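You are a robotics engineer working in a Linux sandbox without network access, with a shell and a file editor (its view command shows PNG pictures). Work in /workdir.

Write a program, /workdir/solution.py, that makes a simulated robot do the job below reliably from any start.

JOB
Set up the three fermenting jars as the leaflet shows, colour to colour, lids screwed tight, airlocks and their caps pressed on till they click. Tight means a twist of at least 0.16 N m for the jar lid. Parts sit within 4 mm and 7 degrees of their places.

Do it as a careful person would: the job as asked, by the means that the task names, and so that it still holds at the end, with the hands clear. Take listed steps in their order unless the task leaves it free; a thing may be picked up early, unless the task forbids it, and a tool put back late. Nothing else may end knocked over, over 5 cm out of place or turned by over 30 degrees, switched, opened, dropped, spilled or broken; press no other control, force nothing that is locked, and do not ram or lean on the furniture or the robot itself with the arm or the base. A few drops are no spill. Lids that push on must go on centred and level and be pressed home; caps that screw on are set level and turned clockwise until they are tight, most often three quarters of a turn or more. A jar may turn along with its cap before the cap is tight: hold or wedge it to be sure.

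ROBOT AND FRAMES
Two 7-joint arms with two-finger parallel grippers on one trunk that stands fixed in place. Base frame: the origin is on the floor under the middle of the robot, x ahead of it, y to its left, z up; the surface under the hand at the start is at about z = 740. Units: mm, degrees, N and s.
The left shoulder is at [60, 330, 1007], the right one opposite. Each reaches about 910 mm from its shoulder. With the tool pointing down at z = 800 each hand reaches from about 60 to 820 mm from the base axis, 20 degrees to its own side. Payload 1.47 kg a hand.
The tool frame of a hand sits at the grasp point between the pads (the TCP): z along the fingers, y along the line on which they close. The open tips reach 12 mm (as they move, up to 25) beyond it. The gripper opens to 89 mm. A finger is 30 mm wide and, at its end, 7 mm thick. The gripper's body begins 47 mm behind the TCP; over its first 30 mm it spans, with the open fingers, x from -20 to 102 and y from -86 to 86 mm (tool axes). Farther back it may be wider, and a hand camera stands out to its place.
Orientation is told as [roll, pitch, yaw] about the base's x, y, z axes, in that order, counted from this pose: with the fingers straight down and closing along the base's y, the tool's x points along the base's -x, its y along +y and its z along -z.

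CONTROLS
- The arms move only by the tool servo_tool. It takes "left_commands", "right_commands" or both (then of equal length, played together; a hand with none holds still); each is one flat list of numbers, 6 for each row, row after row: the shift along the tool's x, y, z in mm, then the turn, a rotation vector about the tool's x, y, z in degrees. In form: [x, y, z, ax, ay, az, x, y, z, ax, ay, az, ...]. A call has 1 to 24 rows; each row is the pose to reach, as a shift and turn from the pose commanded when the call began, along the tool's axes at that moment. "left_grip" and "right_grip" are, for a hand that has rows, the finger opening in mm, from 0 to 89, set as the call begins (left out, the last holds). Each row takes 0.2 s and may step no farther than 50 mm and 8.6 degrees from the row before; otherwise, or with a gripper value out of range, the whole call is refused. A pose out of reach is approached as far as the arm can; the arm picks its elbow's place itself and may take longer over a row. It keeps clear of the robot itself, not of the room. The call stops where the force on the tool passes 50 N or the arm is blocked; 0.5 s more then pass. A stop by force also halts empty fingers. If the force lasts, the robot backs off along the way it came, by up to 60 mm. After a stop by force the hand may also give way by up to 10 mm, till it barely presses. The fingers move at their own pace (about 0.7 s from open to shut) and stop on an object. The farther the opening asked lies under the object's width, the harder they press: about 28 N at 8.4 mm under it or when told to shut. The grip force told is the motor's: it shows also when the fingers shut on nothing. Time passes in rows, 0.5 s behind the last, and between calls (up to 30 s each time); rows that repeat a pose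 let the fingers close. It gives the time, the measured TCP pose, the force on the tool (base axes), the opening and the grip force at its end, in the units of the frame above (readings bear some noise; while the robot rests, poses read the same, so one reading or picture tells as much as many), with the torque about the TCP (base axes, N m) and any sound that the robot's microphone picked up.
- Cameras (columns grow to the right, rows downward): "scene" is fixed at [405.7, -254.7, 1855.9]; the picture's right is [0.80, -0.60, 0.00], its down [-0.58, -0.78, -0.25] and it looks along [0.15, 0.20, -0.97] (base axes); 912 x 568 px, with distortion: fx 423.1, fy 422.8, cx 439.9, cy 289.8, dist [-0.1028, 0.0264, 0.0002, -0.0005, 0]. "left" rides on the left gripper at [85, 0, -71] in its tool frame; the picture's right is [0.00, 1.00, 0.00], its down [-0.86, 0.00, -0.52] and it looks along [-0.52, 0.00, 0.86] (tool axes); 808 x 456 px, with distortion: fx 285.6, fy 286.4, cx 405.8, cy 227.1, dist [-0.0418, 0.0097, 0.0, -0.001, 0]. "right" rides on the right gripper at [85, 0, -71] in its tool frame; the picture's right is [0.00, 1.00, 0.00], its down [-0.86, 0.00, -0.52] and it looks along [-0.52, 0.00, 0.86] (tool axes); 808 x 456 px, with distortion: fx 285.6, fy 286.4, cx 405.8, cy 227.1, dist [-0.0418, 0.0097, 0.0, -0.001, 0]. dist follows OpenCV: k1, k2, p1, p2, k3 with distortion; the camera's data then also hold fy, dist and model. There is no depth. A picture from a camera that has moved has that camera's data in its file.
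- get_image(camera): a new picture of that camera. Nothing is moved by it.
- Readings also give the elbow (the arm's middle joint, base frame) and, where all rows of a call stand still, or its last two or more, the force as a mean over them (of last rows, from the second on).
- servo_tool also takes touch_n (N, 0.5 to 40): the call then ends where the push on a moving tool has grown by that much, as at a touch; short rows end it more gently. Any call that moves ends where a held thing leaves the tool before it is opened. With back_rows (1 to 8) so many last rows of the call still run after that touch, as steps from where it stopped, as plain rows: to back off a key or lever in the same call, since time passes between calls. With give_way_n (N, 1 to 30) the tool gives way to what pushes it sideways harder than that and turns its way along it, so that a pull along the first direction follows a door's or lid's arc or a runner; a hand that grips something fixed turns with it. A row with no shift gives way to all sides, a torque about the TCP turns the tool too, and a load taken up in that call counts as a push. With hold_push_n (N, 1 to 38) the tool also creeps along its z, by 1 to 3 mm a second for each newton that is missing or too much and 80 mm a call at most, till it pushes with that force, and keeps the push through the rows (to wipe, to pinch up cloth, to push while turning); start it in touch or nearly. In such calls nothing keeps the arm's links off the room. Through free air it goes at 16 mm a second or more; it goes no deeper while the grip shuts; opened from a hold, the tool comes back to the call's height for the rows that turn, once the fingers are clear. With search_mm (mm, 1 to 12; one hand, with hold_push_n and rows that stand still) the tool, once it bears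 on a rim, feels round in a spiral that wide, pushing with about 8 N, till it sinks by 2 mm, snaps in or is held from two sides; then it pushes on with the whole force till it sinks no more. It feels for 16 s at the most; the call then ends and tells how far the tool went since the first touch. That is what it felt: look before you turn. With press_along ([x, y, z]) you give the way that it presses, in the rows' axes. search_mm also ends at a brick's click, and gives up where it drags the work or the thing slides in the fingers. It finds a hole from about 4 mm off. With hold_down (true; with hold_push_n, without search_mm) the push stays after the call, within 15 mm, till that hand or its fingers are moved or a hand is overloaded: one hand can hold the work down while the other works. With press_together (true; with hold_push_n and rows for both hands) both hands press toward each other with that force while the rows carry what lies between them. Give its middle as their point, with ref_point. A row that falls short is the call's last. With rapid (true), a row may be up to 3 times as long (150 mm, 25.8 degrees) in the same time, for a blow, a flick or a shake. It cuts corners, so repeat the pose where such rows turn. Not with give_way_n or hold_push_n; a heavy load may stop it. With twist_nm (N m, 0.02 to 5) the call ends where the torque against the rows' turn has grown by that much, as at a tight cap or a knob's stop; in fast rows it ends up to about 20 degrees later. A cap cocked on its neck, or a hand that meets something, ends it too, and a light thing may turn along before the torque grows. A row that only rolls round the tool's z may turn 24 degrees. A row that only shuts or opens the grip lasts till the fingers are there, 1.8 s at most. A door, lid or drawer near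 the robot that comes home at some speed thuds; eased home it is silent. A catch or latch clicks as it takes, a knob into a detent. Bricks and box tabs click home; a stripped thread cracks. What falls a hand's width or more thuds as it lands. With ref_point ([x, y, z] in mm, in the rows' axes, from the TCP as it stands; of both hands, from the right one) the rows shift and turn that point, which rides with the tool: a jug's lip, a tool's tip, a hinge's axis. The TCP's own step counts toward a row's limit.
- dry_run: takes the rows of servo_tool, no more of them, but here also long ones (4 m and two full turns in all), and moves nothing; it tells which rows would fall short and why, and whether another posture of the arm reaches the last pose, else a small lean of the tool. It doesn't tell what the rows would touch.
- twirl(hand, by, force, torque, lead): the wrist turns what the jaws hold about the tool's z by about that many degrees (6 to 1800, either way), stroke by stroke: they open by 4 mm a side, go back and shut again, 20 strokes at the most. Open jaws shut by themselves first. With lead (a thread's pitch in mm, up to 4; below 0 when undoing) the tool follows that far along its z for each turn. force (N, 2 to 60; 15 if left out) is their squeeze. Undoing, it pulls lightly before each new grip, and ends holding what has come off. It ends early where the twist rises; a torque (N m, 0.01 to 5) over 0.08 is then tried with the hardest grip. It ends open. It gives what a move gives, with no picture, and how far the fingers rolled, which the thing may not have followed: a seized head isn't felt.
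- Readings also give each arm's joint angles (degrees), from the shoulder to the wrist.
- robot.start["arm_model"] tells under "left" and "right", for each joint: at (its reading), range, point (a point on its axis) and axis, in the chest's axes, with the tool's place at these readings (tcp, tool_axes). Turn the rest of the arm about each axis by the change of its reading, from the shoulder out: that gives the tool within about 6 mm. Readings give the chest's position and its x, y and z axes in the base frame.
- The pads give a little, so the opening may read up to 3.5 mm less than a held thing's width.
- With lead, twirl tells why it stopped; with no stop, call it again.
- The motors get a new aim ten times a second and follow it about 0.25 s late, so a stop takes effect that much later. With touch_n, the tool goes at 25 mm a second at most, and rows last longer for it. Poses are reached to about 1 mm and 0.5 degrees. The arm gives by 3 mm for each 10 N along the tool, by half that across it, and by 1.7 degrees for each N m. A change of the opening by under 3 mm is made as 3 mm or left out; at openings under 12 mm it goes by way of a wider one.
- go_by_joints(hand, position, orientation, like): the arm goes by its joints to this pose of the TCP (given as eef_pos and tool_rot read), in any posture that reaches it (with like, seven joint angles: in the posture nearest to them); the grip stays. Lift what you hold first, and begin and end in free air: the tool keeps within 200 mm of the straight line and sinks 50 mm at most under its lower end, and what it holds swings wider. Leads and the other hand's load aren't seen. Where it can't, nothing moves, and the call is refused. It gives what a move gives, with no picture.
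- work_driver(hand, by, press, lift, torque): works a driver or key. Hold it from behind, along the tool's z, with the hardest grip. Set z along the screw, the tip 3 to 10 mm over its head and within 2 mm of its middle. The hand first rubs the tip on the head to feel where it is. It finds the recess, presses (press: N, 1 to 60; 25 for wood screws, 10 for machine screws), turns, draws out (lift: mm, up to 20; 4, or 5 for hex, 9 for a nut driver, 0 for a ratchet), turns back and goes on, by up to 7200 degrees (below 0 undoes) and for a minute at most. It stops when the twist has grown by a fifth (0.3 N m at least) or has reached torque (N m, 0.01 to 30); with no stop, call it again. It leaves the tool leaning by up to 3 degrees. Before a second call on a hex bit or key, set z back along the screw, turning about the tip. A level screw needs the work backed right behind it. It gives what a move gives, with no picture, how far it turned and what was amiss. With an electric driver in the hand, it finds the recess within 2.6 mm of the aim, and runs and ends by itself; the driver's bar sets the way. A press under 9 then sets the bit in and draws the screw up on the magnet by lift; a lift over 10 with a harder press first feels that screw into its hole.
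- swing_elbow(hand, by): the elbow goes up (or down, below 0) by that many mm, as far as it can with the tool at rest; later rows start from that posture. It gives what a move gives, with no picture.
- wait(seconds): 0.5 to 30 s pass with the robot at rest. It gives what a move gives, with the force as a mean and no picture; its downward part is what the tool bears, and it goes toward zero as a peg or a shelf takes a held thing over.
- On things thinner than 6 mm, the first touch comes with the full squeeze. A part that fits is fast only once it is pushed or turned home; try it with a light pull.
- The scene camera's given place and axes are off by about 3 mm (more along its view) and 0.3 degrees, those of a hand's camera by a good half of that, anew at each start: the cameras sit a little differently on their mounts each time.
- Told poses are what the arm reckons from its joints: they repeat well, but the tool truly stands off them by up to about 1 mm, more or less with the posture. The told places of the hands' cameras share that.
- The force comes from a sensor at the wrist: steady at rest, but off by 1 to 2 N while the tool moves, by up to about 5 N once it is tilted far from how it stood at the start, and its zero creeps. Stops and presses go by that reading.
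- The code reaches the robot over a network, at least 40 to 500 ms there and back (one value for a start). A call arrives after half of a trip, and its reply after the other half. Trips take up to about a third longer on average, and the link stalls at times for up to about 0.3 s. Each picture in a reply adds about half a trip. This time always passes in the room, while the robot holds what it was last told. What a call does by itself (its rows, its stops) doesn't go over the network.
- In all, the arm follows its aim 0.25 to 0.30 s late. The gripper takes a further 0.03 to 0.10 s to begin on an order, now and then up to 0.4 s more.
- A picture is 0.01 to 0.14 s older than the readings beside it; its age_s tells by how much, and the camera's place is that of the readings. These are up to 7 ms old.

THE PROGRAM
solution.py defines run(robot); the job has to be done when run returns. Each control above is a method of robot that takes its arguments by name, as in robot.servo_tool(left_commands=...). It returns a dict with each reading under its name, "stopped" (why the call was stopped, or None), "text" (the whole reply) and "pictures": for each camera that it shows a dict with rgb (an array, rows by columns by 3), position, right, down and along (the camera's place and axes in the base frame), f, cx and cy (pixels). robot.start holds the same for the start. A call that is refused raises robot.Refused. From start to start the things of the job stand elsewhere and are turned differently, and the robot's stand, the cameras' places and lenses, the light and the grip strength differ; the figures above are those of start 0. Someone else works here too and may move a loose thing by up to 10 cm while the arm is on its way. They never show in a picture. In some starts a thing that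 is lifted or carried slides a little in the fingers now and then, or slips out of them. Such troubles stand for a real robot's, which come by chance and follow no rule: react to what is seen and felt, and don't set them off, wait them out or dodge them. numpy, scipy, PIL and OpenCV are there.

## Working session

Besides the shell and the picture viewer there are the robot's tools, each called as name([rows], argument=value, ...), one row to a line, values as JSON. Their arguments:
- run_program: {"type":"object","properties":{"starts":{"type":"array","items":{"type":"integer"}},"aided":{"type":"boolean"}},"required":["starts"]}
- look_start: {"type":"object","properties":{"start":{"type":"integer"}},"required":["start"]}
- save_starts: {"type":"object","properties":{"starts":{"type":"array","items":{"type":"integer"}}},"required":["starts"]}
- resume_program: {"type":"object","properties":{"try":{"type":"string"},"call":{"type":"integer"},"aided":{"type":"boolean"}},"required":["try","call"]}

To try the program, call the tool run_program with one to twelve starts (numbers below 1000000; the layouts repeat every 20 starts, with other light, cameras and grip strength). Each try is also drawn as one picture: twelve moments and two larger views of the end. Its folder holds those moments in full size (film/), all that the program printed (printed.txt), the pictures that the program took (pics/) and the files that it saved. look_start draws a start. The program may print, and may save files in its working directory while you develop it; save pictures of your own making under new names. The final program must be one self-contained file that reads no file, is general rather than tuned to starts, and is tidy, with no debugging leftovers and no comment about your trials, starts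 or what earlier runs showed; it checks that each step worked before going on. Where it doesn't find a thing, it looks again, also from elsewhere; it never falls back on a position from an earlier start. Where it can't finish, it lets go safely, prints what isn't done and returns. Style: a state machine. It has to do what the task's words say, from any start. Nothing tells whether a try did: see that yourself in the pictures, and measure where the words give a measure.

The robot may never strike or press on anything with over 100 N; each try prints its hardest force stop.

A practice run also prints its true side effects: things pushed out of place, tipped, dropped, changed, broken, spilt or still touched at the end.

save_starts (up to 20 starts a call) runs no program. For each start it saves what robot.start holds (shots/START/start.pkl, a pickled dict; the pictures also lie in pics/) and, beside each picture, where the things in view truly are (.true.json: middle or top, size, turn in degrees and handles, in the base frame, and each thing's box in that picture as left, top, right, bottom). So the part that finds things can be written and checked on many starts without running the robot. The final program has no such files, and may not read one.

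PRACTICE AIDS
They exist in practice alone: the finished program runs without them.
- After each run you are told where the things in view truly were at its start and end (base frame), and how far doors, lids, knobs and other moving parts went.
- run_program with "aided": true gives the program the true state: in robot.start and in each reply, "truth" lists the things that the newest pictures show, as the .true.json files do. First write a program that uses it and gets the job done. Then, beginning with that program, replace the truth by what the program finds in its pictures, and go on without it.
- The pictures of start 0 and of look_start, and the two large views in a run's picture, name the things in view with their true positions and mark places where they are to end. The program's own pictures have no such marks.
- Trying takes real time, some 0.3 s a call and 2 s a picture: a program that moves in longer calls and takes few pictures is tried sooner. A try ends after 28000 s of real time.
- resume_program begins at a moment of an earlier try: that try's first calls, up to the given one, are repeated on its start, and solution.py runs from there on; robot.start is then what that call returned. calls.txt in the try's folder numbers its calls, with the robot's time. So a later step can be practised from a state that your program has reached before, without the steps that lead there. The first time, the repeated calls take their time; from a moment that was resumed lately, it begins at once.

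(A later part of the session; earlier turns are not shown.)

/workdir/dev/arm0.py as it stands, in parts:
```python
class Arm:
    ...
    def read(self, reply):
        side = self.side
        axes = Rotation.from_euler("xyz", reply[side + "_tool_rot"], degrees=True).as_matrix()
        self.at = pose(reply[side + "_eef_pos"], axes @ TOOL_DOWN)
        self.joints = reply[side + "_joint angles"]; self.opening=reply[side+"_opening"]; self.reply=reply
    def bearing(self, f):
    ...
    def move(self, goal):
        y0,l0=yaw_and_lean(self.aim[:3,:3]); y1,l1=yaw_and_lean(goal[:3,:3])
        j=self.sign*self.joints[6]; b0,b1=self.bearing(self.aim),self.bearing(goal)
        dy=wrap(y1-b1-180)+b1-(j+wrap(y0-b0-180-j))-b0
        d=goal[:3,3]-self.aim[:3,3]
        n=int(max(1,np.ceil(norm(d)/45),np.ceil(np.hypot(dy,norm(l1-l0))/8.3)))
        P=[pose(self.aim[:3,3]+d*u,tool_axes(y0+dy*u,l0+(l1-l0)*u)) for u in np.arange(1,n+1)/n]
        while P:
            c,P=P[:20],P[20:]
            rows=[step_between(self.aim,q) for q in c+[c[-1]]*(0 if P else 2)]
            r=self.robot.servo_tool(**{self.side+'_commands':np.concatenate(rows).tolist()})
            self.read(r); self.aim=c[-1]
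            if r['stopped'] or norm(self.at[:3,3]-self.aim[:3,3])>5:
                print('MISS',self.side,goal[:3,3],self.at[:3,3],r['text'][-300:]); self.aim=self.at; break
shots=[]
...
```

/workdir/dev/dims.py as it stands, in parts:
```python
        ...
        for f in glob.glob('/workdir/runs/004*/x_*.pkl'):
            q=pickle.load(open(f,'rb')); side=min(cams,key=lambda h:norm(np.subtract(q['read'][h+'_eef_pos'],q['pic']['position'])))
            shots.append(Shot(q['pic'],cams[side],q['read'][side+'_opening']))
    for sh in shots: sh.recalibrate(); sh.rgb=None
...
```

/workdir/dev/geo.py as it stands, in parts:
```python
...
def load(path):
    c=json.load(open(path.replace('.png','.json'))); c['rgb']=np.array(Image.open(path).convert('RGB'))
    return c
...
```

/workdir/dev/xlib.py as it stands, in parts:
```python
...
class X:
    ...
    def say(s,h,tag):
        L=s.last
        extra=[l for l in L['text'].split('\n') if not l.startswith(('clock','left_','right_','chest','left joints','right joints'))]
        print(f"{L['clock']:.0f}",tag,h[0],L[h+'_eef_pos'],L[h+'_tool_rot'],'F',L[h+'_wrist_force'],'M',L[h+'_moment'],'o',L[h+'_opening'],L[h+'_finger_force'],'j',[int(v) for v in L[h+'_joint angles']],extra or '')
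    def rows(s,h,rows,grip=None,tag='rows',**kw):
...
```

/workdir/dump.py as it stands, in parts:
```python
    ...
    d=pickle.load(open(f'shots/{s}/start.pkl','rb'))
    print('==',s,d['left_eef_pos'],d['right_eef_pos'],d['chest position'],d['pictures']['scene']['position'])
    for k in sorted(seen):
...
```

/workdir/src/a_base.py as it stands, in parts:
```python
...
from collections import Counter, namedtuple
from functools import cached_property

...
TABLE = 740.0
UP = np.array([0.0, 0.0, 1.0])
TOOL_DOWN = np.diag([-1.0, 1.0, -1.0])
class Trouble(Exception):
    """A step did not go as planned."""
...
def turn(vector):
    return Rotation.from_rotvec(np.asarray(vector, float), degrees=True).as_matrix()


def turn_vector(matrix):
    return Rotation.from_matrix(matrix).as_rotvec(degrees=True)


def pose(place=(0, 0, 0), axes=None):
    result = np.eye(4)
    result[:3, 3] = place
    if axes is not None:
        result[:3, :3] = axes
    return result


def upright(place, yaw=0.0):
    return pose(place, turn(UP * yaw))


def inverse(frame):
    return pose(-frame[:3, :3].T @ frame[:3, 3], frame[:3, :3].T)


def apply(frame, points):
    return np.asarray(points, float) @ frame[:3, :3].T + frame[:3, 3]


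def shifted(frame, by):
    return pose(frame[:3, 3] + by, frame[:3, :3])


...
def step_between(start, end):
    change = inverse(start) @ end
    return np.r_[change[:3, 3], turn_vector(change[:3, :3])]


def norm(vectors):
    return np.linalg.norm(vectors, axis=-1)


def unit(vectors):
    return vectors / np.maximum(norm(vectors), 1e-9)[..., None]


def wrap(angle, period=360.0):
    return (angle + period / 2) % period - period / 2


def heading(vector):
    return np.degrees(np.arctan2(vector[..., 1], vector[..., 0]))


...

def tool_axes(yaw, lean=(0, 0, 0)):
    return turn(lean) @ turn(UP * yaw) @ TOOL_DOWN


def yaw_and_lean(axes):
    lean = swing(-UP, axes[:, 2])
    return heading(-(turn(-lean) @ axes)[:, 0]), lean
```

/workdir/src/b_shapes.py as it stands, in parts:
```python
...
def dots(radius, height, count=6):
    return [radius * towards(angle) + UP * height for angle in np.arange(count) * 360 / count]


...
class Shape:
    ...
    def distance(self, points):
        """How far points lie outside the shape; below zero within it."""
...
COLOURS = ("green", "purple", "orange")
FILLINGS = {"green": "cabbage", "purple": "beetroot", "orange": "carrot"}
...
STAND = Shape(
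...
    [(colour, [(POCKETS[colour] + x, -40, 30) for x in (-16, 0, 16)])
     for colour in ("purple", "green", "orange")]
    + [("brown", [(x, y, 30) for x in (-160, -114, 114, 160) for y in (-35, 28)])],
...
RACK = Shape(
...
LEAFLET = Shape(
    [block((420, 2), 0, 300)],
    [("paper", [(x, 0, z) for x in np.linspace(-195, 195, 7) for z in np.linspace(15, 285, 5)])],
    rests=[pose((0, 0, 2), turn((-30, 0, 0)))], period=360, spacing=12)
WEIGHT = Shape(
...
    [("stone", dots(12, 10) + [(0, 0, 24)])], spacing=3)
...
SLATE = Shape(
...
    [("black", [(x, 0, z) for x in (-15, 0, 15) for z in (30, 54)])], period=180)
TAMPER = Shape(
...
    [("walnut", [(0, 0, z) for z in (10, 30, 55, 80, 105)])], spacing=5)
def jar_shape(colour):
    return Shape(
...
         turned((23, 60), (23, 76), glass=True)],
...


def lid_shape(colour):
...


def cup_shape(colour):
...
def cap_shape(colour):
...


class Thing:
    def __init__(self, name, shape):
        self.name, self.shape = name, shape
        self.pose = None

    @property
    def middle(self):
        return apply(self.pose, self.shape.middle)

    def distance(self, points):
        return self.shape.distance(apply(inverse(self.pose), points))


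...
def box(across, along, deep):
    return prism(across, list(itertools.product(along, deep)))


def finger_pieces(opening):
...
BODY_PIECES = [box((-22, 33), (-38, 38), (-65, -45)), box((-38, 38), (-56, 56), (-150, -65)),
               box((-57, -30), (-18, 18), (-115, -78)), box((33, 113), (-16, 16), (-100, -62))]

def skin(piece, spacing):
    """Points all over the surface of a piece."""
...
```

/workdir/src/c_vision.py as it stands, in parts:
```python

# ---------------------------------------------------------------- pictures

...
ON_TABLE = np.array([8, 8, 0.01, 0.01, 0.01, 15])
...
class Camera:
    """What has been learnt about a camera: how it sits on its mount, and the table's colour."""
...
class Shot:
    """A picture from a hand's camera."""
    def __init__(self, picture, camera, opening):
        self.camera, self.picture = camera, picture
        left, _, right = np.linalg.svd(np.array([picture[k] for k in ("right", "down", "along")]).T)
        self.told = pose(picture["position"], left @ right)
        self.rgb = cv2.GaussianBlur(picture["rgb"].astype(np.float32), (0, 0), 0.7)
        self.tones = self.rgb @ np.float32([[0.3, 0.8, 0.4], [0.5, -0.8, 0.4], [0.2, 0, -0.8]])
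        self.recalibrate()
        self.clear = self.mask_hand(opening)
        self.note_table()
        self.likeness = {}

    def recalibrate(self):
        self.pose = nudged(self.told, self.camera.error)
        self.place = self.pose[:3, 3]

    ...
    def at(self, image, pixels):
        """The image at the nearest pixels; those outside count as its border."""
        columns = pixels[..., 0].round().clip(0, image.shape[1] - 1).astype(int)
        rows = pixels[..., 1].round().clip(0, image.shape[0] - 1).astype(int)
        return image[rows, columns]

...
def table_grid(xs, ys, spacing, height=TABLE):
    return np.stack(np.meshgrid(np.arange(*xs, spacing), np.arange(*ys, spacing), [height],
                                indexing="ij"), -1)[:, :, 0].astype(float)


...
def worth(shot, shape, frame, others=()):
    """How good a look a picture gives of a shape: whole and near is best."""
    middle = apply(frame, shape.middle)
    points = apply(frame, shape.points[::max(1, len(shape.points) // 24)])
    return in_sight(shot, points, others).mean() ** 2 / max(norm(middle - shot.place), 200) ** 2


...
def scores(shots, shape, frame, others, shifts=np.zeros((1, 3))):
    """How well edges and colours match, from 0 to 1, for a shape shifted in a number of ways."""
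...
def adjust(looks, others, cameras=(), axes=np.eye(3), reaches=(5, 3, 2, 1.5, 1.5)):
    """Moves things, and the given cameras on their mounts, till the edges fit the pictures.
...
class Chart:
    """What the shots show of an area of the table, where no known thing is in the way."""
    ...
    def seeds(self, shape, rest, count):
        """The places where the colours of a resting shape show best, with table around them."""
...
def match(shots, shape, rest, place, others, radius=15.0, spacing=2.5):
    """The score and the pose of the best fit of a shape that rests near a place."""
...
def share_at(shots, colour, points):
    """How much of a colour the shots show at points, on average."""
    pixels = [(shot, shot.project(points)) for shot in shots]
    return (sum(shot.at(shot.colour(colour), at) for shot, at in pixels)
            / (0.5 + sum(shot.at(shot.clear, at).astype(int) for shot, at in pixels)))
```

```bash
cd /workdir; cat > src/d_world.py <<'E'


# ---------------------------------------------------------------- what is where

FOUND = 0.2
MOVED_BY = 130.0


def square(centre, reach):
    return np.array([(middle - reach, middle + reach) for middle in centre[:2]])


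class World:
    """The things of the job, as far as they have been found."""

    def __init__(self):
        self.leaflet, self.rack = Thing("leaflet", LEAFLET), Thing("rack", RACK)
        self.stand = Thing("stand", STAND)
        self.jars = [Thing(FILLINGS[c] + " jar", jar_shape(c)) for c in COLOURS]
        self.weights = [Thing("weight", WEIGHT) for _ in COLOURS]
        self.lids = [Thing(c + " lid", lid_shape(c)) for c in COLOURS]
        self.cups = [Thing(c + " airlock", cup_shape(c)) for c in COLOURS]
        self.bells = [Thing("bell", BELL) for _ in COLOURS]
        self.caps = [Thing(c + " cap", cap_shape(c)) for c in COLOURS]
        self.slate, self.tamper = Thing("slate", SLATE), Thing("tamper", TAMPER)
        self.parts = [*self.jars, *self.weights, *self.lids, *self.cups, *self.bells, *self.caps,
                      self.slate, self.tamper]
        self.things = [self.leaflet, self.stand, self.rack, *self.parts]
        self.on_stand = []
        self.table = np.array([(150.0, 1150.0), (-900.0, 900.0)])

    def known(self, *besides):
        return [thing for thing in self.things if thing.pose is not None and thing not in besides]

    def missing(self):
        return [thing for thing in (self.stand, *self.parts) if thing.pose is None]

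    def seek_leaflet(self, shots):
        """Finds the leaning sheet as paper with bare table before its lower edge."""
        paper = apply(LEAFLET.rests[0], LEAFLET.spots[0][1])
        before = [(x, -15, 0) for x in np.linspace(-200, 200, 9)]
        area, yaws = self.table, np.arange(-130, -49, 20)
        for spacing in (30, 6):
            places = table_grid(*area, spacing).reshape(-1, 1, 3)
            shares = [share_at(shots, "paper", places + apply(upright(0, yaw), paper)).mean(1)
                      * share_at(shots, "table", places + apply(upright(0, yaw), before)).mean(1)
                      for yaw in yaws]
            best_yaw, best_place = np.unravel_index(np.argmax(shares), np.shape(shares))
            place, yaw = places[best_place, 0], yaws[best_yaw]
            area, yaws = square(place, 45), yaw + np.arange(-12, 13, 3)
        if np.max(shares) > 0.12:
            self.leaflet.pose = upright(place, yaw) @ LEAFLET.rests[0]
            adjust([(self.leaflet, shots, ON_TABLE * 3)], [], reaches=(14, 10, 7, 5, 3, 2))

    def seek(self, things, shots, area=None, spare=3):
        """Gives those things that have no place the best free ones that the shots show."""
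        things = [thing for thing in things if thing.pose is None]
        if not things:
            return
        area = self.table if area is None else area.clip(*self.table.T[..., None])
        others, offers = self.known(), []
        chart = Chart(shots, area, others)
        for shape, count in Counter(thing.shape for thing in things).items():
            for rest in shape.rests:
                for place in chart.seeds(shape, rest, count + spare):
                    offers.append((*match(shots, shape, rest, place, others), shape))
        for score, frame, shape in sorted(offers, key=lambda offer: -offer[0]):
            thing = next((t for t in things if t.shape is shape and t.pose is None), None)
            if thing and score > FOUND and self.is_free(shape, frame):
                thing.pose, thing.score = frame, score

    def seek_all(self, shots):
        if self.leaflet.pose is None:
            self.seek_leaflet(shots)
        self.seek([self.stand], shots)
        for spare in (2, 5, 9):
            self.seek([self.rack, *self.parts], shots, spare=spare)

    def is_free(self, shape, frame):
        points = apply(frame, np.vstack([(shape.points + shape.middle) / 2, shape.middle]))
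        return all(other.distance(points).min() > 0 for other in self.known())

    def calibrate(self, shots):
        """Fits the things near a camera and its place on its mount together."""
        looks = [(thing, [shot for shot in shots if norm(thing.middle - shot.place) < 420], ON_TABLE)
                 for thing in self.known(self.leaflet, *self.on_stand)]
        adjust(looks, self.known(), [shots[0].camera], reaches=(3, 3, 2, 2, 1.5, 1.5))
        for shot in shots:
            shot.recalibrate()

    def measure(self, thing, shots, slack=ON_TABLE, axes=np.eye(3)):
        """Fits a thing anew where it is thought to be. Tells whether it is there."""
        before, others = thing.pose, self.known(thing)
        adjust([(thing, shots, slack)], others, axes=axes)
        thing.score = scores(shots, thing.shape, thing.pose, others)[0]
        if thing.score < FOUND:
            thing.pose = before
        elif thing is self.stand:
            self.carry_along(before)
        return thing.score >= FOUND

    def carry_along(self, before):
        """Moves the parts on the stand as the stand has moved from an earlier pose."""
        for part in self.on_stand:
            part.pose = self.stand.pose @ inverse(before) @ part.pose

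    def follow(self, thing, shots):
        """Finds a loose thing where it was or where it has been moved. Tells whether it did."""
        if self.measure(thing, shots):
            return True
        before, area = thing.pose, square(thing.middle, MOVED_BY + thing.shape.size)
        riders = self.on_stand if thing is self.stand else []
        poses = [rider.pose for rider in riders]
        for unknown in (thing, *riders):
            unknown.pose = None
        self.seek([thing], shots, area)
        found = thing.pose is not None
        if not found:
            thing.pose = before
        for rider, frame in zip(riders, poses):
            rider.pose = thing.pose @ inverse(before) @ frame
        return found

    def refresh(self, shot, *besides):
        """Keeps track of the loose things that a picture shows well."""
        for thing in self.known(self.leaflet, *self.on_stand, *besides):
            if worth(shot, thing.shape, thing.pose, self.known(thing)) > 0.5 / 330 ** 2:
                self.follow(thing, [shot])

    def clearance(self, points, *besides):
        """How far each set of points stays from the things, up to 30 mm."""
        flat = points.reshape(-1, 3)
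        distances = np.full(len(flat), 30.0)
        for thing in self.known(*besides):
            extent = apply(thing.pose, thing.shape.points)
            near = np.flatnonzero(flat[:, 2] < extent[:, 2].max() + 30)
            for axis in (0, 1):
                near = near[abs(flat[near, axis] - thing.middle[axis]) < thing.shape.size + 30]
            margin = 12 if thing is self.leaflet else 0
            distances[near] = np.minimum(distances[near], thing.distance(flat[near]) - margin)
        return distances.reshape(points.shape[:-1]).min(-1)

    def roof(self, points, *besides):
        """The height at which points pass over everything, even if it has been moved a little."""
        roof = np.full(len(points), TABLE + 30)
        for thing in self.known(self.leaflet, *besides):
            top = apply(thing.pose, thing.shape.points)[:, 2].max()
            near = norm(points[:, :2] - thing.middle[:2]) < thing.shape.size + 80
            roof[near] = roof[near].clip(top + 14)
        if self.leaflet.pose is not None:
            ground = upright(self.leaflet.pose[:3, 3], heading(self.leaflet.pose[:3, 0]))
            x, y, _ = apply(inverse(ground), points).T
            slope = np.where(abs(x) < 245, TABLE + ((y + 25) * np.tan(np.radians(60))).clip(0, 290), 0)
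            roof = np.maximum(roof, slope)
        return roof
E
cat > src/e_arm.py <<'E'


# ---------------------------------------------------------------- an arm

FLANGE, WRIST_OFFSET, ARM_LENGTH = 247.0, 76.0, 648.5
BODY = np.vstack([skin(piece, 16) for piece in BODY_PIECES]
                 + [dots(46, -back, 12) for back in range(160, 300, 22)])


@cache
def hand_points(opening):
    return np.vstack([BODY, *(skin(piece, 8) for piece in finger_pieces(opening))])


def placed(frames, points):
    """The points as each of the frames carries them (frames x points x 3)."""
    frames = np.asarray(frames)
    return points @ frames[..., :3, :3].swapaxes(-1, -2) + frames[..., None, :3, 3]


def line(start, end, step, sweep=None):
    """Poses from one to another, a step apart at most, turning by the sweep about the vertical."""
    (yaw, lean), (end_yaw, end_lean) = yaw_and_lean(start[:3, :3]), yaw_and_lean(end[:3, :3])
    sweep = wrap(end_yaw - yaw) if sweep is None else sweep
    shift = end[:3, 3] - start[:3, 3]
    count = int(1 + max(norm(shift) / step, np.hypot(sweep, norm(end_lean - lean)) / 7.5))
    return [pose(start[:3, 3] + share * shift,
                 tool_axes(yaw + share * sweep, lean + share * (end_lean - lean)))
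            for share in np.arange(1, count + 1) / count]


class Linkage:
    """The joints of an arm: what it reaches, and how it will move to get there."""

    def __init__(self, start, side):
        model = start["arm_model"][side]
        chest = pose(start["chest position"], orthogonal(np.transpose(start["chest axes"])))
        self.sign = 1 if side == "left" else -1
        self.places = apply(chest, model["point"])
        self.axes = unit(np.array(model["axis"]) @ chest[:3, :3].T)
        self.tool = chest @ pose(model["tcp"], orthogonal(np.transpose(model["tool_axes"])))
        self.readings, self.limits = np.array(model["at"]), np.array(model["range"]).T
        self.shoulder = self.places[0]

    def to_flange(self, frames):
        return frames[..., :3, 3] - FLANGE * frames[..., :3, 2] - self.shoulder

    def spare_reach(self, frames):
        span = self.to_flange(frames)
        along = np.sum(span * frames[..., :3, 2], -1)
        across = np.sqrt(np.sum(span ** 2, -1) - along ** 2)
        return ARM_LENGTH - np.hypot(along, across - WRIST_OFFSET)

    def twist(self, frames):
        """About how far the wrist is turned from the middle of its range."""
        x, z = frames[..., :3, 0], frames[..., :3, 2]
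        level = x - (z - UP) * (x[..., 2] / (z[..., 2] - 1 - 1e-9))[..., None]
        return wrap(heading(level) - heading(self.to_flange(frames)))

    def within_reach(self, frame):
        inward = -unit(self.to_flange(frame) * (1, 1, 0))
        while self.spare_reach(frame) < 1:
            frame = shifted(frame, inward)
        return frame

    def chain(self, joints):
        """The tool's pose, and the places and the axes of the joints, at given readings."""
        axes, shift, places, directions = np.eye(3), np.zeros(3), [], []
        turns = turn(self.axes * (joints - self.readings)[:, None])
        for place, axis, own in zip(self.places, self.axes, turns):
            places.append(axes @ place + shift)
            directions.append(axes @ axis)
            axes = axes @ own
            shift = places[-1] - axes @ place
        return pose(shift, axes) @ self.tool, np.array(places), np.array(directions)

    def elbow_swing(self, places):
        """The elbow's angle from its highest place, the way it swings, and its radius."""
        span = unit(places[4] - self.shoulder)
        out = places[3] - self.shoulder
        out = out - span * (out @ span)
        top = unit(UP - span * span[2])
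        angle = np.degrees(np.arctan2(np.cross(out, top) @ span, out @ top))
        return angle, unit(np.cross(span, out)), norm(out)

    def follow(self, joints, goal, elbow_up):
        """The joints after the least motion to a pose nearby, with the elbow raised or left free."""
        for _ in range(3):
            tool, places, axes = self.chain(joints)
            effects = np.vstack([np.cross(axes, tool[:3, 3] - places).T, 300 * axes.T])
            errors = np.r_[goal[:3, 3] - tool[:3, 3],
                           300 * np.radians(turn_vector(goal[:3, :3] @ tool[:3, :3].T))]
            if elbow_up:
                angle, way, radius = self.elbow_swing(places)
                effect = np.cross(axes, places[3] - places) @ way * (np.arange(7) < 3)
                effects = np.vstack([effects, 0.1 * effect])
                errors = np.r_[errors, 0.1 * np.clip(np.radians(angle) * radius, -12, 12)]
            damped = effects @ effects.T + 15 ** 2 * np.eye(len(errors))
            joints = joints + np.degrees(effects.T @ np.linalg.solve(damped, errors))
        return joints

    def forearm(self, joints):
        """The middles of balls, 50 mm in radius, that cover the wrist and the forearm."""
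        _, places, axes = self.chain(joints)
        along = unit(places[3] - places[4])
        along = axes[4] * np.sign(axes[4] @ along)
        return [places[4] + back * along + aside * axes[5]
                for back in range(0, 340, 55) for aside in (-45, 0, 45)]


class Arm:
    """An arm with its hand and camera, and what the hand holds."""

    def __init__(self, robot, side, world):
        self.robot, self.side, self.world = robot, side, world
        self.linkage, self.camera = Linkage(robot.start, side), Camera()
        self.sign = self.linkage.sign
        self.load = self.hold = None
        self.clicked = False
        self.read(robot.start)
        self.aim = self.at

    def read(self, reply):
        side = self.side
        axes = Rotation.from_euler("xyz", reply[side + "_tool_rot"], degrees=True).as_matrix()
        self.at = pose(reply[side + "_eef_pos"], axes @ TOOL_DOWN)
        self.joints = np.array(reply[side + "_joint angles"])
        self.opening, self.force = reply[side + "_opening"], np.array(reply[side + "_wrist_force"])
        self.clicked |= any(word in str(reply.get("heard")) for word in ("snap", "click"))
        if self.load:
            self.load.pose = self.at @ self.hold
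        return reply

    def servo(self, frames, grip=None, **options):
        """Plays poses as rows. Tells why it was stopped, if it was."""
        rows = np.concatenate([step_between(self.aim, frame) for frame in frames])
        options[self.side + "_commands"] = rows.tolist()
        if grip is not None:
            options[self.side + "_grip"] = float(np.clip(grip, 0, 89))
        stopped = self.read(self.robot.servo_tool(**options))["stopped"]
        self.aim = self.at if stopped else frames[-1]
        return stopped

    def move(self, frames, grip=None):
        """Follows poses through free air, and keeps the elbow up and away from the room."""
        while frames:
            self.raise_elbow()
            rows = frames[:self.safe_rows(frames[:22])]
            frames = frames[len(rows):]
            stopped = self.servo(rows + rows[-1:] * (0 if frames else 2), grip)
            if stopped or norm(self.at[:3, 3] - self.aim[:3, 3]) > (15 if frames else 5):
                self.aim = self.at
                raise Trouble(f"the {self.side} arm did not get there ({stopped})")

    def raise_elbow(self):
        places = self.linkage.chain(self.joints)[1]
        angle, _, radius = self.linkage.elbow_swing(places)
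        if abs(angle) > 30 or self.sign * places[3, 1] > 410:
            drop = radius * (1 - np.cos(np.radians(angle)))
            self.read(self.robot.swing_elbow(hand=self.side, by=float(drop + 10)))

    def safe_rows(self, frames):
        joints = self.joints
        for count, frame in enumerate(frames):
            joints = self.linkage.follow(joints, frame, elbow_up=False)
            places = self.linkage.chain(joints)[1]
            if count and (abs(self.linkage.elbow_swing(places)[0]) > 45
                          or self.sign * places[3, 1] > 450):
                return count
        return len(frames)

    def outline(self):
        """Points all over the hand and its load, in the tool's frame."""
        points = hand_points(round(self.opening))
        return np.vstack([points, apply(self.hold, self.load.shape.points)]) if self.load else points

    def route(self, goal, step=40.0):
        """Poses that lead up, across above everything, and down to the goal."""
        linkage, start = self.linkage, self.aim
        wrist = self.sign * self.joints[6]
        sweep = (linkage.twist(goal) - wrist - wrap(linkage.twist(start) - wrist)
                 + heading(linkage.to_flange(goal)) - heading(linkage.to_flange(start)))
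        ends = [start, goal]
        while True:
            across = [linkage.within_reach(frame) for frame in [ends[0], *line(*ends, step, sweep)]]
            points = placed(across, self.outline()[::3]).reshape(-1, 3)
            lack = np.max(self.world.roof(points, self.load) - points[:, 2])
            if lack < 2:
                break
            level = min(end[2, 3] for end in ends) + min(lack, 25)
            ends = [shifted(end, UP * max(level - end[2, 3], 0)) for end in ends]
        corners = [start, *map(linkage.within_reach, line(start, ends[0], step)), *across,
                   *map(linkage.within_reach, line(ends[1], goal, step)), goal]
        return [frame for here, there in zip(corners, corners[1:])
                if np.abs(here - there).max() > 1e-3 for frame in line(here, there, 48)] or [goal]

    def can_follow(self, frames, *besides):
        """Whether the joints allow the poses, with the forearm clear of things."""
        joints, balls = self.joints, []
        for frame in frames:
            joints = self.linkage.follow(joints, frame, elbow_up=True)
            miss = step_between(self.linkage.chain(joints)[0], frame)
            low, high = self.linkage.limits
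            if norm(miss) > 8 or np.any(joints < low + 8) or np.any(joints > high - 8):
                return False
            balls += self.linkage.forearm(joints)
        balls = np.array(balls)
        return balls[:, 2].min() > TABLE + 55 and all(
            thing.distance(balls).min() > 50 for thing in self.world.known(self.load, *besides))

    def go(self, goal, grip=None):
        self.move(self.route(goal, 32.0 if self.load else 45.0), grip)

    def step_to(self, goal, grip=None):
        self.move(line(self.aim, goal, 25), grip)

    def rise(self, by):
        self.move([self.linkage.within_reach(frame)
                   for frame in line(self.aim, shifted(self.aim, UP * by), 20)])

    def lower(self, by, force, step=4.0):
        """Goes straight down till it touches with a force. Tells whether it did."""
        start = self.aim
        frames = line(start, shifted(start, -UP * by), max(step, by / 21))
        stopped = self.servo(frames + frames[-1:], touch_n=force)
        if stopped and "touch" in stopped:
            self.aim = shifted(start, UP * (self.at[2, 3] - start[2, 3]))
        elif stopped:
            raise Trouble(f"the {self.side} hand was stopped ({stopped})")
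        return bool(stopped)

    def set_grip(self, opening):
        self.servo([self.aim] * 2, opening)

    def let_go(self, opening):
        self.load = None
        self.set_grip(opening)

    def look(self):
        reply = self.read(self.robot.get_image(camera=self.side))
        self.aim = self.at
        return Shot(reply["pictures"][self.side], self.camera, self.opening)

    def park(self):
        goal = pose((470, 460 * self.sign, 1010), tool_axes(180 + 18 * self.sign))
        if norm(self.aim[:3, 3] - goal[:3, 3]) > 20:
            self.go(goal)
E
python - <<'E'
s=open('/workdir/src/a_base.py').read()
s=s.replace("from functools import cached_property","from functools import cache, cached_property")
s=s.replace('''def pose(place''','''def orthogonal(matrix):
    left, _, right = np.linalg.svd(matrix)
    return left @ right


def pose(place''')
open('/workdir/src/a_base.py','w').write(s)
s=open('/workdir/src/c_vision.py').read()
s=s.replace('''        left, _, right = np.linalg.svd(np.array([picture[k] for k in ("right", "down", "along")]).T)
        self.told = pose(picture["position"], left @ right)
''','''        axes = np.transpose([picture[name] for name in ("right", "down", "along")])
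        self.told = pose(picture["position"], orthogonal(axes))
''')
open('/workdir/src/c_vision.py','w').write(s)
s=open('/workdir/src/b_shapes.py').read()
s=s.replace("        self.pose = None\n","        self.pose, self.score = None, 0.0\n")
s=s.replace("box((33, 113), (-16, 16), (-100, -62))","box((33, 116), (-18, 18), (-100, -58))")
open('/workdir/src/b_shapes.py','w').write(s)
E
grep -h -o "stopped[^|]*" runs/00[6-9]*/printed.txt | cut -c1-230 | sort | uniq -c | sort -rn | head -8; python - <<'E'
import pickle,glob
for n in ('cup_in','cap_touch','cap_in','bell_in'):
    r=pickle.load(open(glob.glob(f'/workdir/runs/008*/x_{n}.pkl')[0],'rb'))['read']; print(n,repr(r['stopped']),repr(r.get('heard')))
r=pickle.load(open(glob.glob(f'/workdir/runs/006*/x_lid_in.pkl')[0],'rb'))['read']; print({k:v for k,v in r.items() if not k.startswith(('left','right','text'))})
E
grep -h -i "twirl" runs/006*/printed.txt | cut -c1-700
```

```text
      2 stopped in row 12 (left hand): the force on the tool changed by as much as was asked; the commanded pose now lies on the row's line, as far along as the tool got"]
      1 stopped: the twist at the wrist rose to the torque asked for']
      1 stopped': None, 'clock': 159.2, "right joints allow a turn about the tool's z of": [340.0, -90.0], 'heard': 'snap', 'pictures': {}}
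      1 stopped in row 9 (right hand): the force on the tool changed by as much as was asked; the commanded pose now lies on the row's line, as far along as the tool got"]
      1 stopped in row 8 (left hand): the force on the tool changed by as much as was asked; the commanded pose now lies on the row's line, as far along as the tool got"]
      1 stopped in row 6 (right hand): the force on the tool changed by as much as was asked; the commanded pose now lies on the row's line, as far along as the tool got"]
      1 stopped in row 5 (right hand): the force on the tool changed by as much as was asked; the commanded pose now lies on the row's line, as far along as the tool got"]
      1 stopped in row 4 (right hand): the held thing left the tool; the commanded pose is now the measured one']
cup_in None None
cap_touch "stopped in row 5 (right hand): the force on the tool changed by as much as was asked; the commanded pose now lies on the row's line, as far along as the tool got" None
cap_in None None
bell_in "stopped in row 11 (right hand): the force on the tool changed by as much as was asked; the commanded pose now lies on the row's line, as far along as the tool got" None
{'stopped': "stopped in row 8 (left hand): the force on the tool changed by as much as was asked; the commanded pose now lies on the row's line, as far along as the tool got", 'clock': 70.2, 'chest position': [0.1, -0.0, 1007.2], 'chest axes': [[1.0, 0.0, 0.0], [0.0, 1.0, 0.0], [0.0, 0.0, 1.0]], 'stopped in row 8 (left hand)': "the force on the tool changed by as much as was asked; the commanded pose now lies on the row's line, as far along as the tool got"}
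108 twirl l [637.0, 25.2, 840.8] [-0.1, -0.5, 49.1] F [-0.4, 0.3, -0.9] M [-0.03, -0.07, -0.02] o 63.5 0.1 j [21, 43, 8, 75, -7, 61, -98] ['fingers rolled: 400.0', 'strokes: 5', 'stopped: the twist at the wrist rose to the torque asked for']
```

```bash
cd /workdir; ls; ls src dev runs | head -80; cat src/a_base.py src/b_shapes.py
```

```text
dev
dump.py
pics
runs
shots
solution.py
src
start0
dev:
arm0.py
dims.py
geo.py
sheet.py
vis.py
xlib.py

runs:
002_start5
003_start5
004_start0
005_start0
006_start0
007_start0
008_start0
009_start0
010_start0
010_start1
010_start2
010_start3
010_start4
010_start5
010_start6
010_start7
010_start8
010_start9

src:
a_base.py
b_shapes.py
c_vision.py
d_world.py
e_arm.py
"""Sets up three fermenting jars as the leaflet shows.

The job is a state machine (class Job). It surveys the table with the hand cameras, calibrates
them on what it has found, and works through the leaflet: jars, weights, lids, airlock cups,
bells, caps, slate and tamper. Each part is looked at, picked, checked in the hand, fitted and
checked in its place. Parts that no single grip can take to their place are first set down nearer.

Units are mm, degrees and N. Poses are 4 x 4 matrices in the base frame.
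"""
import itertools
from collections import Counter, namedtuple
from functools import cache, cached_property

import cv2
import numpy as np
from scipy.spatial.transform import Rotation

TABLE = 740.0
UP = np.array([0.0, 0.0, 1.0])
TOOL_DOWN = np.diag([-1.0, 1.0, -1.0])


class Trouble(Exception):
    """A step did not go as planned."""


# ---------------------------------------------------------------- geometry

def turn(vector):
    return Rotation.from_rotvec(np.asarray(vector, float), degrees=True).as_matrix()


def turn_vector(matrix):
    return Rotation.from_matrix(matrix).as_rotvec(degrees=True)


def orthogonal(matrix):
    left, _, right = np.linalg.svd(matrix)
    return left @ right


def pose(place=(0, 0, 0), axes=None):
    result = np.eye(4)
    result[:3, 3] = place
    if axes is not None:
        result[:3, :3] = axes
    return result


def upright(place, yaw=0.0):
    return pose(place, turn(UP * yaw))


def inverse(frame):
    return pose(-frame[:3, :3].T @ frame[:3, 3], frame[:3, :3].T)


def apply(frame, points):
    return np.asarray(points, float) @ frame[:3, :3].T + frame[:3, 3]


def shifted(frame, by):
    return pose(frame[:3, 3] + by, frame[:3, :3])


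def nudged(frame, step):
    """The frame after a shift and a turn (six numbers) along its own axes."""
    return frame @ pose(step[:3], turn(step[3:]))


def step_between(start, end):
    change = inverse(start) @ end
    return np.r_[change[:3, 3], turn_vector(change[:3, :3])]


def norm(vectors):
    return np.linalg.norm(vectors, axis=-1)


def unit(vectors):
    return vectors / np.maximum(norm(vectors), 1e-9)[..., None]


def wrap(angle, period=360.0):
    return (angle + period / 2) % period - period / 2


def heading(vector):
    return np.degrees(np.arctan2(vector[..., 1], vector[..., 0]))


def towards(angle):
    return np.array([np.cos(np.radians(angle)), np.sin(np.radians(angle)), 0.0])


def angle_between(first, second):
    return np.degrees(np.arccos(np.clip(np.sum(unit(first) * unit(second), -1), -1, 1)))


def swing(start, end):
    """The smallest turn that takes one direction to another, as a rotation vector."""
    return unit(np.cross(start, end)) * angle_between(start, end)


def tool_axes(yaw, lean=(0, 0, 0)):
    return turn(lean) @ turn(UP * yaw) @ TOOL_DOWN


def yaw_and_lean(axes):
    lean = swing(-UP, axes[:, 2])
    return heading(-(turn(-lean) @ axes)[:, 0]), lean


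# ---------------------------------------------------------------- shapes

# A solid is a rectangle (core: its half sizes) widened by a radius that varies with the height.
Solid = namedtuple("Solid", "profile core centre glass")


def turned(*profile, glass=False):
    return Solid(np.array(profile, float), np.zeros(2), np.zeros(2), glass)


def block(size, low, high, corner=0.5, centre=(0, 0), glass=False):
    return Solid(np.array([(corner, low), (corner, high)], float), np.array(size) / 2 - corner,
                 np.array(centre, float), glass)


def circle(radius, height, centre=(0, 0)):
    return Solid(np.array([(radius, height)], float), np.zeros(2), np.array(centre, float), False)


def oblong(size, height, centre=(0, 0)):
    return Solid(np.array([(0.5, height)]), np.array(size) / 2 - 0.5, np.array(centre, float), False)


def dots(radius, height, count=6):
    return [radius * towards(angle) + UP * height for angle in np.arange(count) * 360 / count]


def rims(solid, spacing):
    """Points and tangents along the level edges of a solid."""
    for radius, height in solid.profile:
        middle = np.r_[solid.centre, height]
        core = np.r_[solid.core, 0]
        count = 4 * int(np.clip(round(1.6 * radius / spacing), 1 if core.any() else 3, 10))
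        for angle in (np.arange(count if radius > 2 else 0) + 0.5) * 360 / count:
            out = towards(angle)
            yield middle + np.sign(out) * core + radius * out, np.cross(UP, out)
        for angle in (0, 90, 180, 270):
            out, along = towards(angle), towards(angle + 90)
            half = abs(along @ core)
            count = int(2 * half / spacing + 0.5)
            for share in (np.arange(count) + 0.5) / max(count, 1) * 2 - 1:
                yield middle + out * (abs(out @ core) + radius) + along * half * share, along


def flanks(solid, eye, spacing):
    """Points and tangents along the sides of a solid's silhouette, as seen from the eye."""
    corners = list(itertools.product((-1, 1), repeat=2)) if solid.core.any() else [(0, 0)]
    for (low_radius, low), (high_radius, high) in zip(solid.profile, solid.profile[1:]):
        count = int((high - low) / spacing + 0.5)
        shares = (np.arange(count)[:, None] + 0.5) / max(count, 1)
        for corner in corners if count else ():
            middle = np.r_[solid.centre + solid.core * corner, 0]
            radius = low_radius + (high_radius - low_radius) * (eye[2] - low) / (high - low)
            distance = norm((eye - middle)[:2])
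            for side in (-1, 1) if abs(radius) < distance else ():
                out = towards(heading(eye - middle) + side * np.degrees(np.arccos(radius / distance)))
                if np.all(out[:2] * corner >= 0):
                    start = middle + low_radius * out + UP * low
                    line = middle + high_radius * out + UP * high - start
                    yield start + shares * line, np.tile(unit(line), (count, 1))


class Shape:
    """Solids, further edges on them (marks), coloured spots and the ways they rest on a table.

    The period is the smallest turn about its z after which it looks the same, 0 if it is round.
    """

    def __init__(self, solids, spots, marks=(), rests=(np.eye(4),), period=0, spacing=4.0):
        self.solids, self.rests, self.period, self.spacing = solids, rests, period, spacing
        self.spots = [(colour, np.array(points, float)) for colour, points in spots]
        edges = [edge for solid in (*solids, *marks) for edge in rims(solid, spacing)]
        self.points, self.tangents = np.array(edges).transpose(1, 0, 2)
        self.middle = (self.points.min(0) + self.points.max(0)) / 2
        self.size = norm(self.points - self.middle).max()

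    def edges(self, eye):
        sides = [side for solid in self.solids for side in flanks(solid, eye, self.spacing)]
        return [np.concatenate(parts) for parts in zip((self.points, self.tangents), *sides)]

    def hides(self, points):
        hidden = np.zeros(points.shape[:-1], bool)
        height = points[..., 2]
        for solid in self.solids:
            if not solid.glass:
                radii, heights = solid.profile.T
                out = (np.abs(points[..., :2] - solid.centre) - solid.core).clip(0)
                hidden |= ((norm(out) < np.interp(height, heights, radii) - 0.3)
                           & (height > heights[0] + 0.1) & (height < heights[-1] - 0.1))
        return hidden

    def distance(self, points):
        """How far points lie outside the shape; below zero within it."""
        distance = np.inf
        for solid in self.solids:
            radii, heights = solid.profile.T
            out = norm((np.abs(points[..., :2] - solid.centre) - solid.core).clip(0)) - radii.max()
            over = np.maximum(heights[0] - points[..., 2], points[..., 2] - heights[-1])
            own = np.hypot(out.clip(0), over.clip(0)) + np.minimum(np.maximum(out, over), 0)
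            distance = np.minimum(distance, own)
        return distance


def lying(height, back=0.0, tilt=90.0):
    return pose((-back, 0, height), turn((0, tilt, 0)))


COLOURS = ("green", "purple", "orange")
FILLINGS = {"green": "cabbage", "purple": "beetroot", "orange": "carrot"}
POCKETS = {"green": -76.0, "purple": 0.0, "orange": 76.0}
SLOT, HOLE = -138.0, 136.3

STAND = Shape(
    [block((334, 88.3), 0, 29.5, centre=(0, -4.9))],
    [(colour, [(POCKETS[colour] + x, -40, 30) for x in (-16, 0, 16)])
     for colour in ("purple", "green", "orange")]
    + [("brown", [(x, y, 30) for x in (-160, -114, 114, 160) for y in (-35, 28)])],
    [*(oblong((58.4, 58.4), 29.5, (x, 0)) for x in POCKETS.values()),
     *(oblong((48, 10), 29.8, (x, -40)) for x in POCKETS.values()),
     oblong((42, 22.2), 29.5, (SLOT, 0)), circle(16.7, 29.5, (HOLE, 0))],
    period=360, spacing=8)
RACK = Shape(
    [block((194.5, 43.2), 0, 15.5)], [("shade", [(x, 0, 14) for x in (-70, 0, 70)])],
    [circle(5.2, 15.5, (x, 0)) for x in (-70, 0, 70)], period=180, spacing=7)
LEAFLET = Shape(
    [block((420, 2), 0, 300)],
    [("paper", [(x, 0, z) for x in np.linspace(-195, 195, 7) for z in np.linspace(15, 285, 5)])],
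    rests=[pose((0, 0, 2), turn((-30, 0, 0)))], period=360, spacing=12)
WEIGHT = Shape(
    [turned((18, 1.5), (18, 9)), turned((6.9, 9), (6.9, 23.7))],
    [("stone", dots(12, 10) + [(0, 0, 24)])], spacing=3)
BELL = Shape([turned((9.4, 0), (9.4, 30.3))], [("white", dots(5, 31))], spacing=3)
SLATE = Shape(
    [block((39.3, 19.4), 0, 21.8), block((45.6, 5.7), 22.3, 59.6)],
    [("black", [(x, 0, z) for x in (-15, 0, 15) for z in (30, 54)])], period=180)
TAMPER = Shape(
    [turned((14.8, 0), (14.8, 35.5), (9, 46)), turned((9, 46), (9, 97.7)),
     turned((9, 97.7), (12, 104), (12, 110.3), (8, 117))],
    [("walnut", [(0, 0, z) for z in (10, 30, 55, 80, 105)])], spacing=5)


def jar_shape(colour):
    return Shape(
        [block((50, 50), 6, 46, 4.3), block((55.4, 55.4), 0, 60, 9, glass=True),
         turned((23, 60), (23, 76), glass=True)],
        [(FILLINGS[colour], list(itertools.product((-18, 18), (-18, 18), (14, 28, 42))))], period=90, spacing=5)


def lid_shape(colour):
    return Shape([turned((26, 0), (26, 14.8)), turned((9, 14.8), (9, 22.5))],
                 [(colour, dots(19, 14.5, 8)), ("black", [(0, 0, 20)])], [circle(4.8, 22.5)])


def cup_shape(colour):
    return Shape(
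        [turned((4.2, 0), (4.2, 10)), turned((6.8, 10), (6.8, 21.8)),
         turned((6.8, 21.8), (16.8, 26.7), (16.8, 71.8))],
        [(colour, [(0, 0, z) for z in (4, 10, 16, 22, 46)] + dots(11, 27, 4) + dots(11, 68, 4))],
        [circle(16.8, 64)],
        rests=[lying(17, 36)], spacing=3)


def cap_shape(colour):
    return Shape([turned((19.7, 0), (19.7, 11.5))], [(colour, dots(14, 12) + [(0, 0, 12)])], spacing=3)


class Thing:
    def __init__(self, name, shape):
        self.name, self.shape = name, shape
        self.pose, self.score = None, 0.0

    @property
    def middle(self):
        return apply(self.pose, self.shape.middle)

    def distance(self, points):
        return self.shape.distance(apply(inverse(self.pose), points))


# ---------------------------------------------------------------- the hand

CAMERA_MOUNT = pose((85, 0, -70.5), turn((0, -31.1, 0)) @ turn((0, 0, 90)))


def fingertip(opening):
    """How far the fingers reach beyond the TCP."""
    return np.sqrt(55 ** 2 - (opening - 17) ** 2 / 4) - 29.8


def prism(across, corners):
    """The corners (2 x 2 x 2 x 3) of a piece with four given corners in the tool's y and z."""
    return np.array([[(x, *corner) for corner in corners] for x in across], float).reshape(2, 2, 2, 3)


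def box(across, along, deep):
    return prism(across, list(itertools.product(along, deep)))


def finger_pieces(opening):
    half, tip = opening / 2, fingertip(opening)
    elbow = (57 + opening / 3, -28 - opening * 0.42)
    pieces = [box((-15, 15), (half, half + 7), (tip - 13, tip)),
              box((-15, 15), (half, half + 13), (tip - 37, tip - 13)),
              box((-12, 12), (half + 2, half + 20), (tip - 58, tip - 37)),
              prism((-10, 10), [(half + 6, tip - 50), (half + 20, tip - 38), (15, -80), elbow])]
    return pieces + [piece * (1, -1, 1) for piece in pieces]


BODY_PIECES = [box((-22, 33), (-38, 38), (-65, -45)), box((-38, 38), (-56, 56), (-150, -65)),
               box((-57, -30), (-18, 18), (-115, -78)), box((33, 116), (-18, 18), (-100, -58))]


def skin(piece, spacing):
    """Points all over the surface of a piece."""
    shares = [np.linspace(0, 1, 2 + int(norm(np.diff(piece, axis=axis)).max() / spacing))
              for axis in range(3)]
    weights = [np.stack([1 - share, share], 1) for share in shares]
    lattice = np.einsum("ia,jb,kc,abcd->ijkd", *weights, piece)
    outer = np.ones(lattice.shape[:3], bool)
    outer[1:-1, 1:-1, 1:-1] = False
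    return lattice[outer]
```

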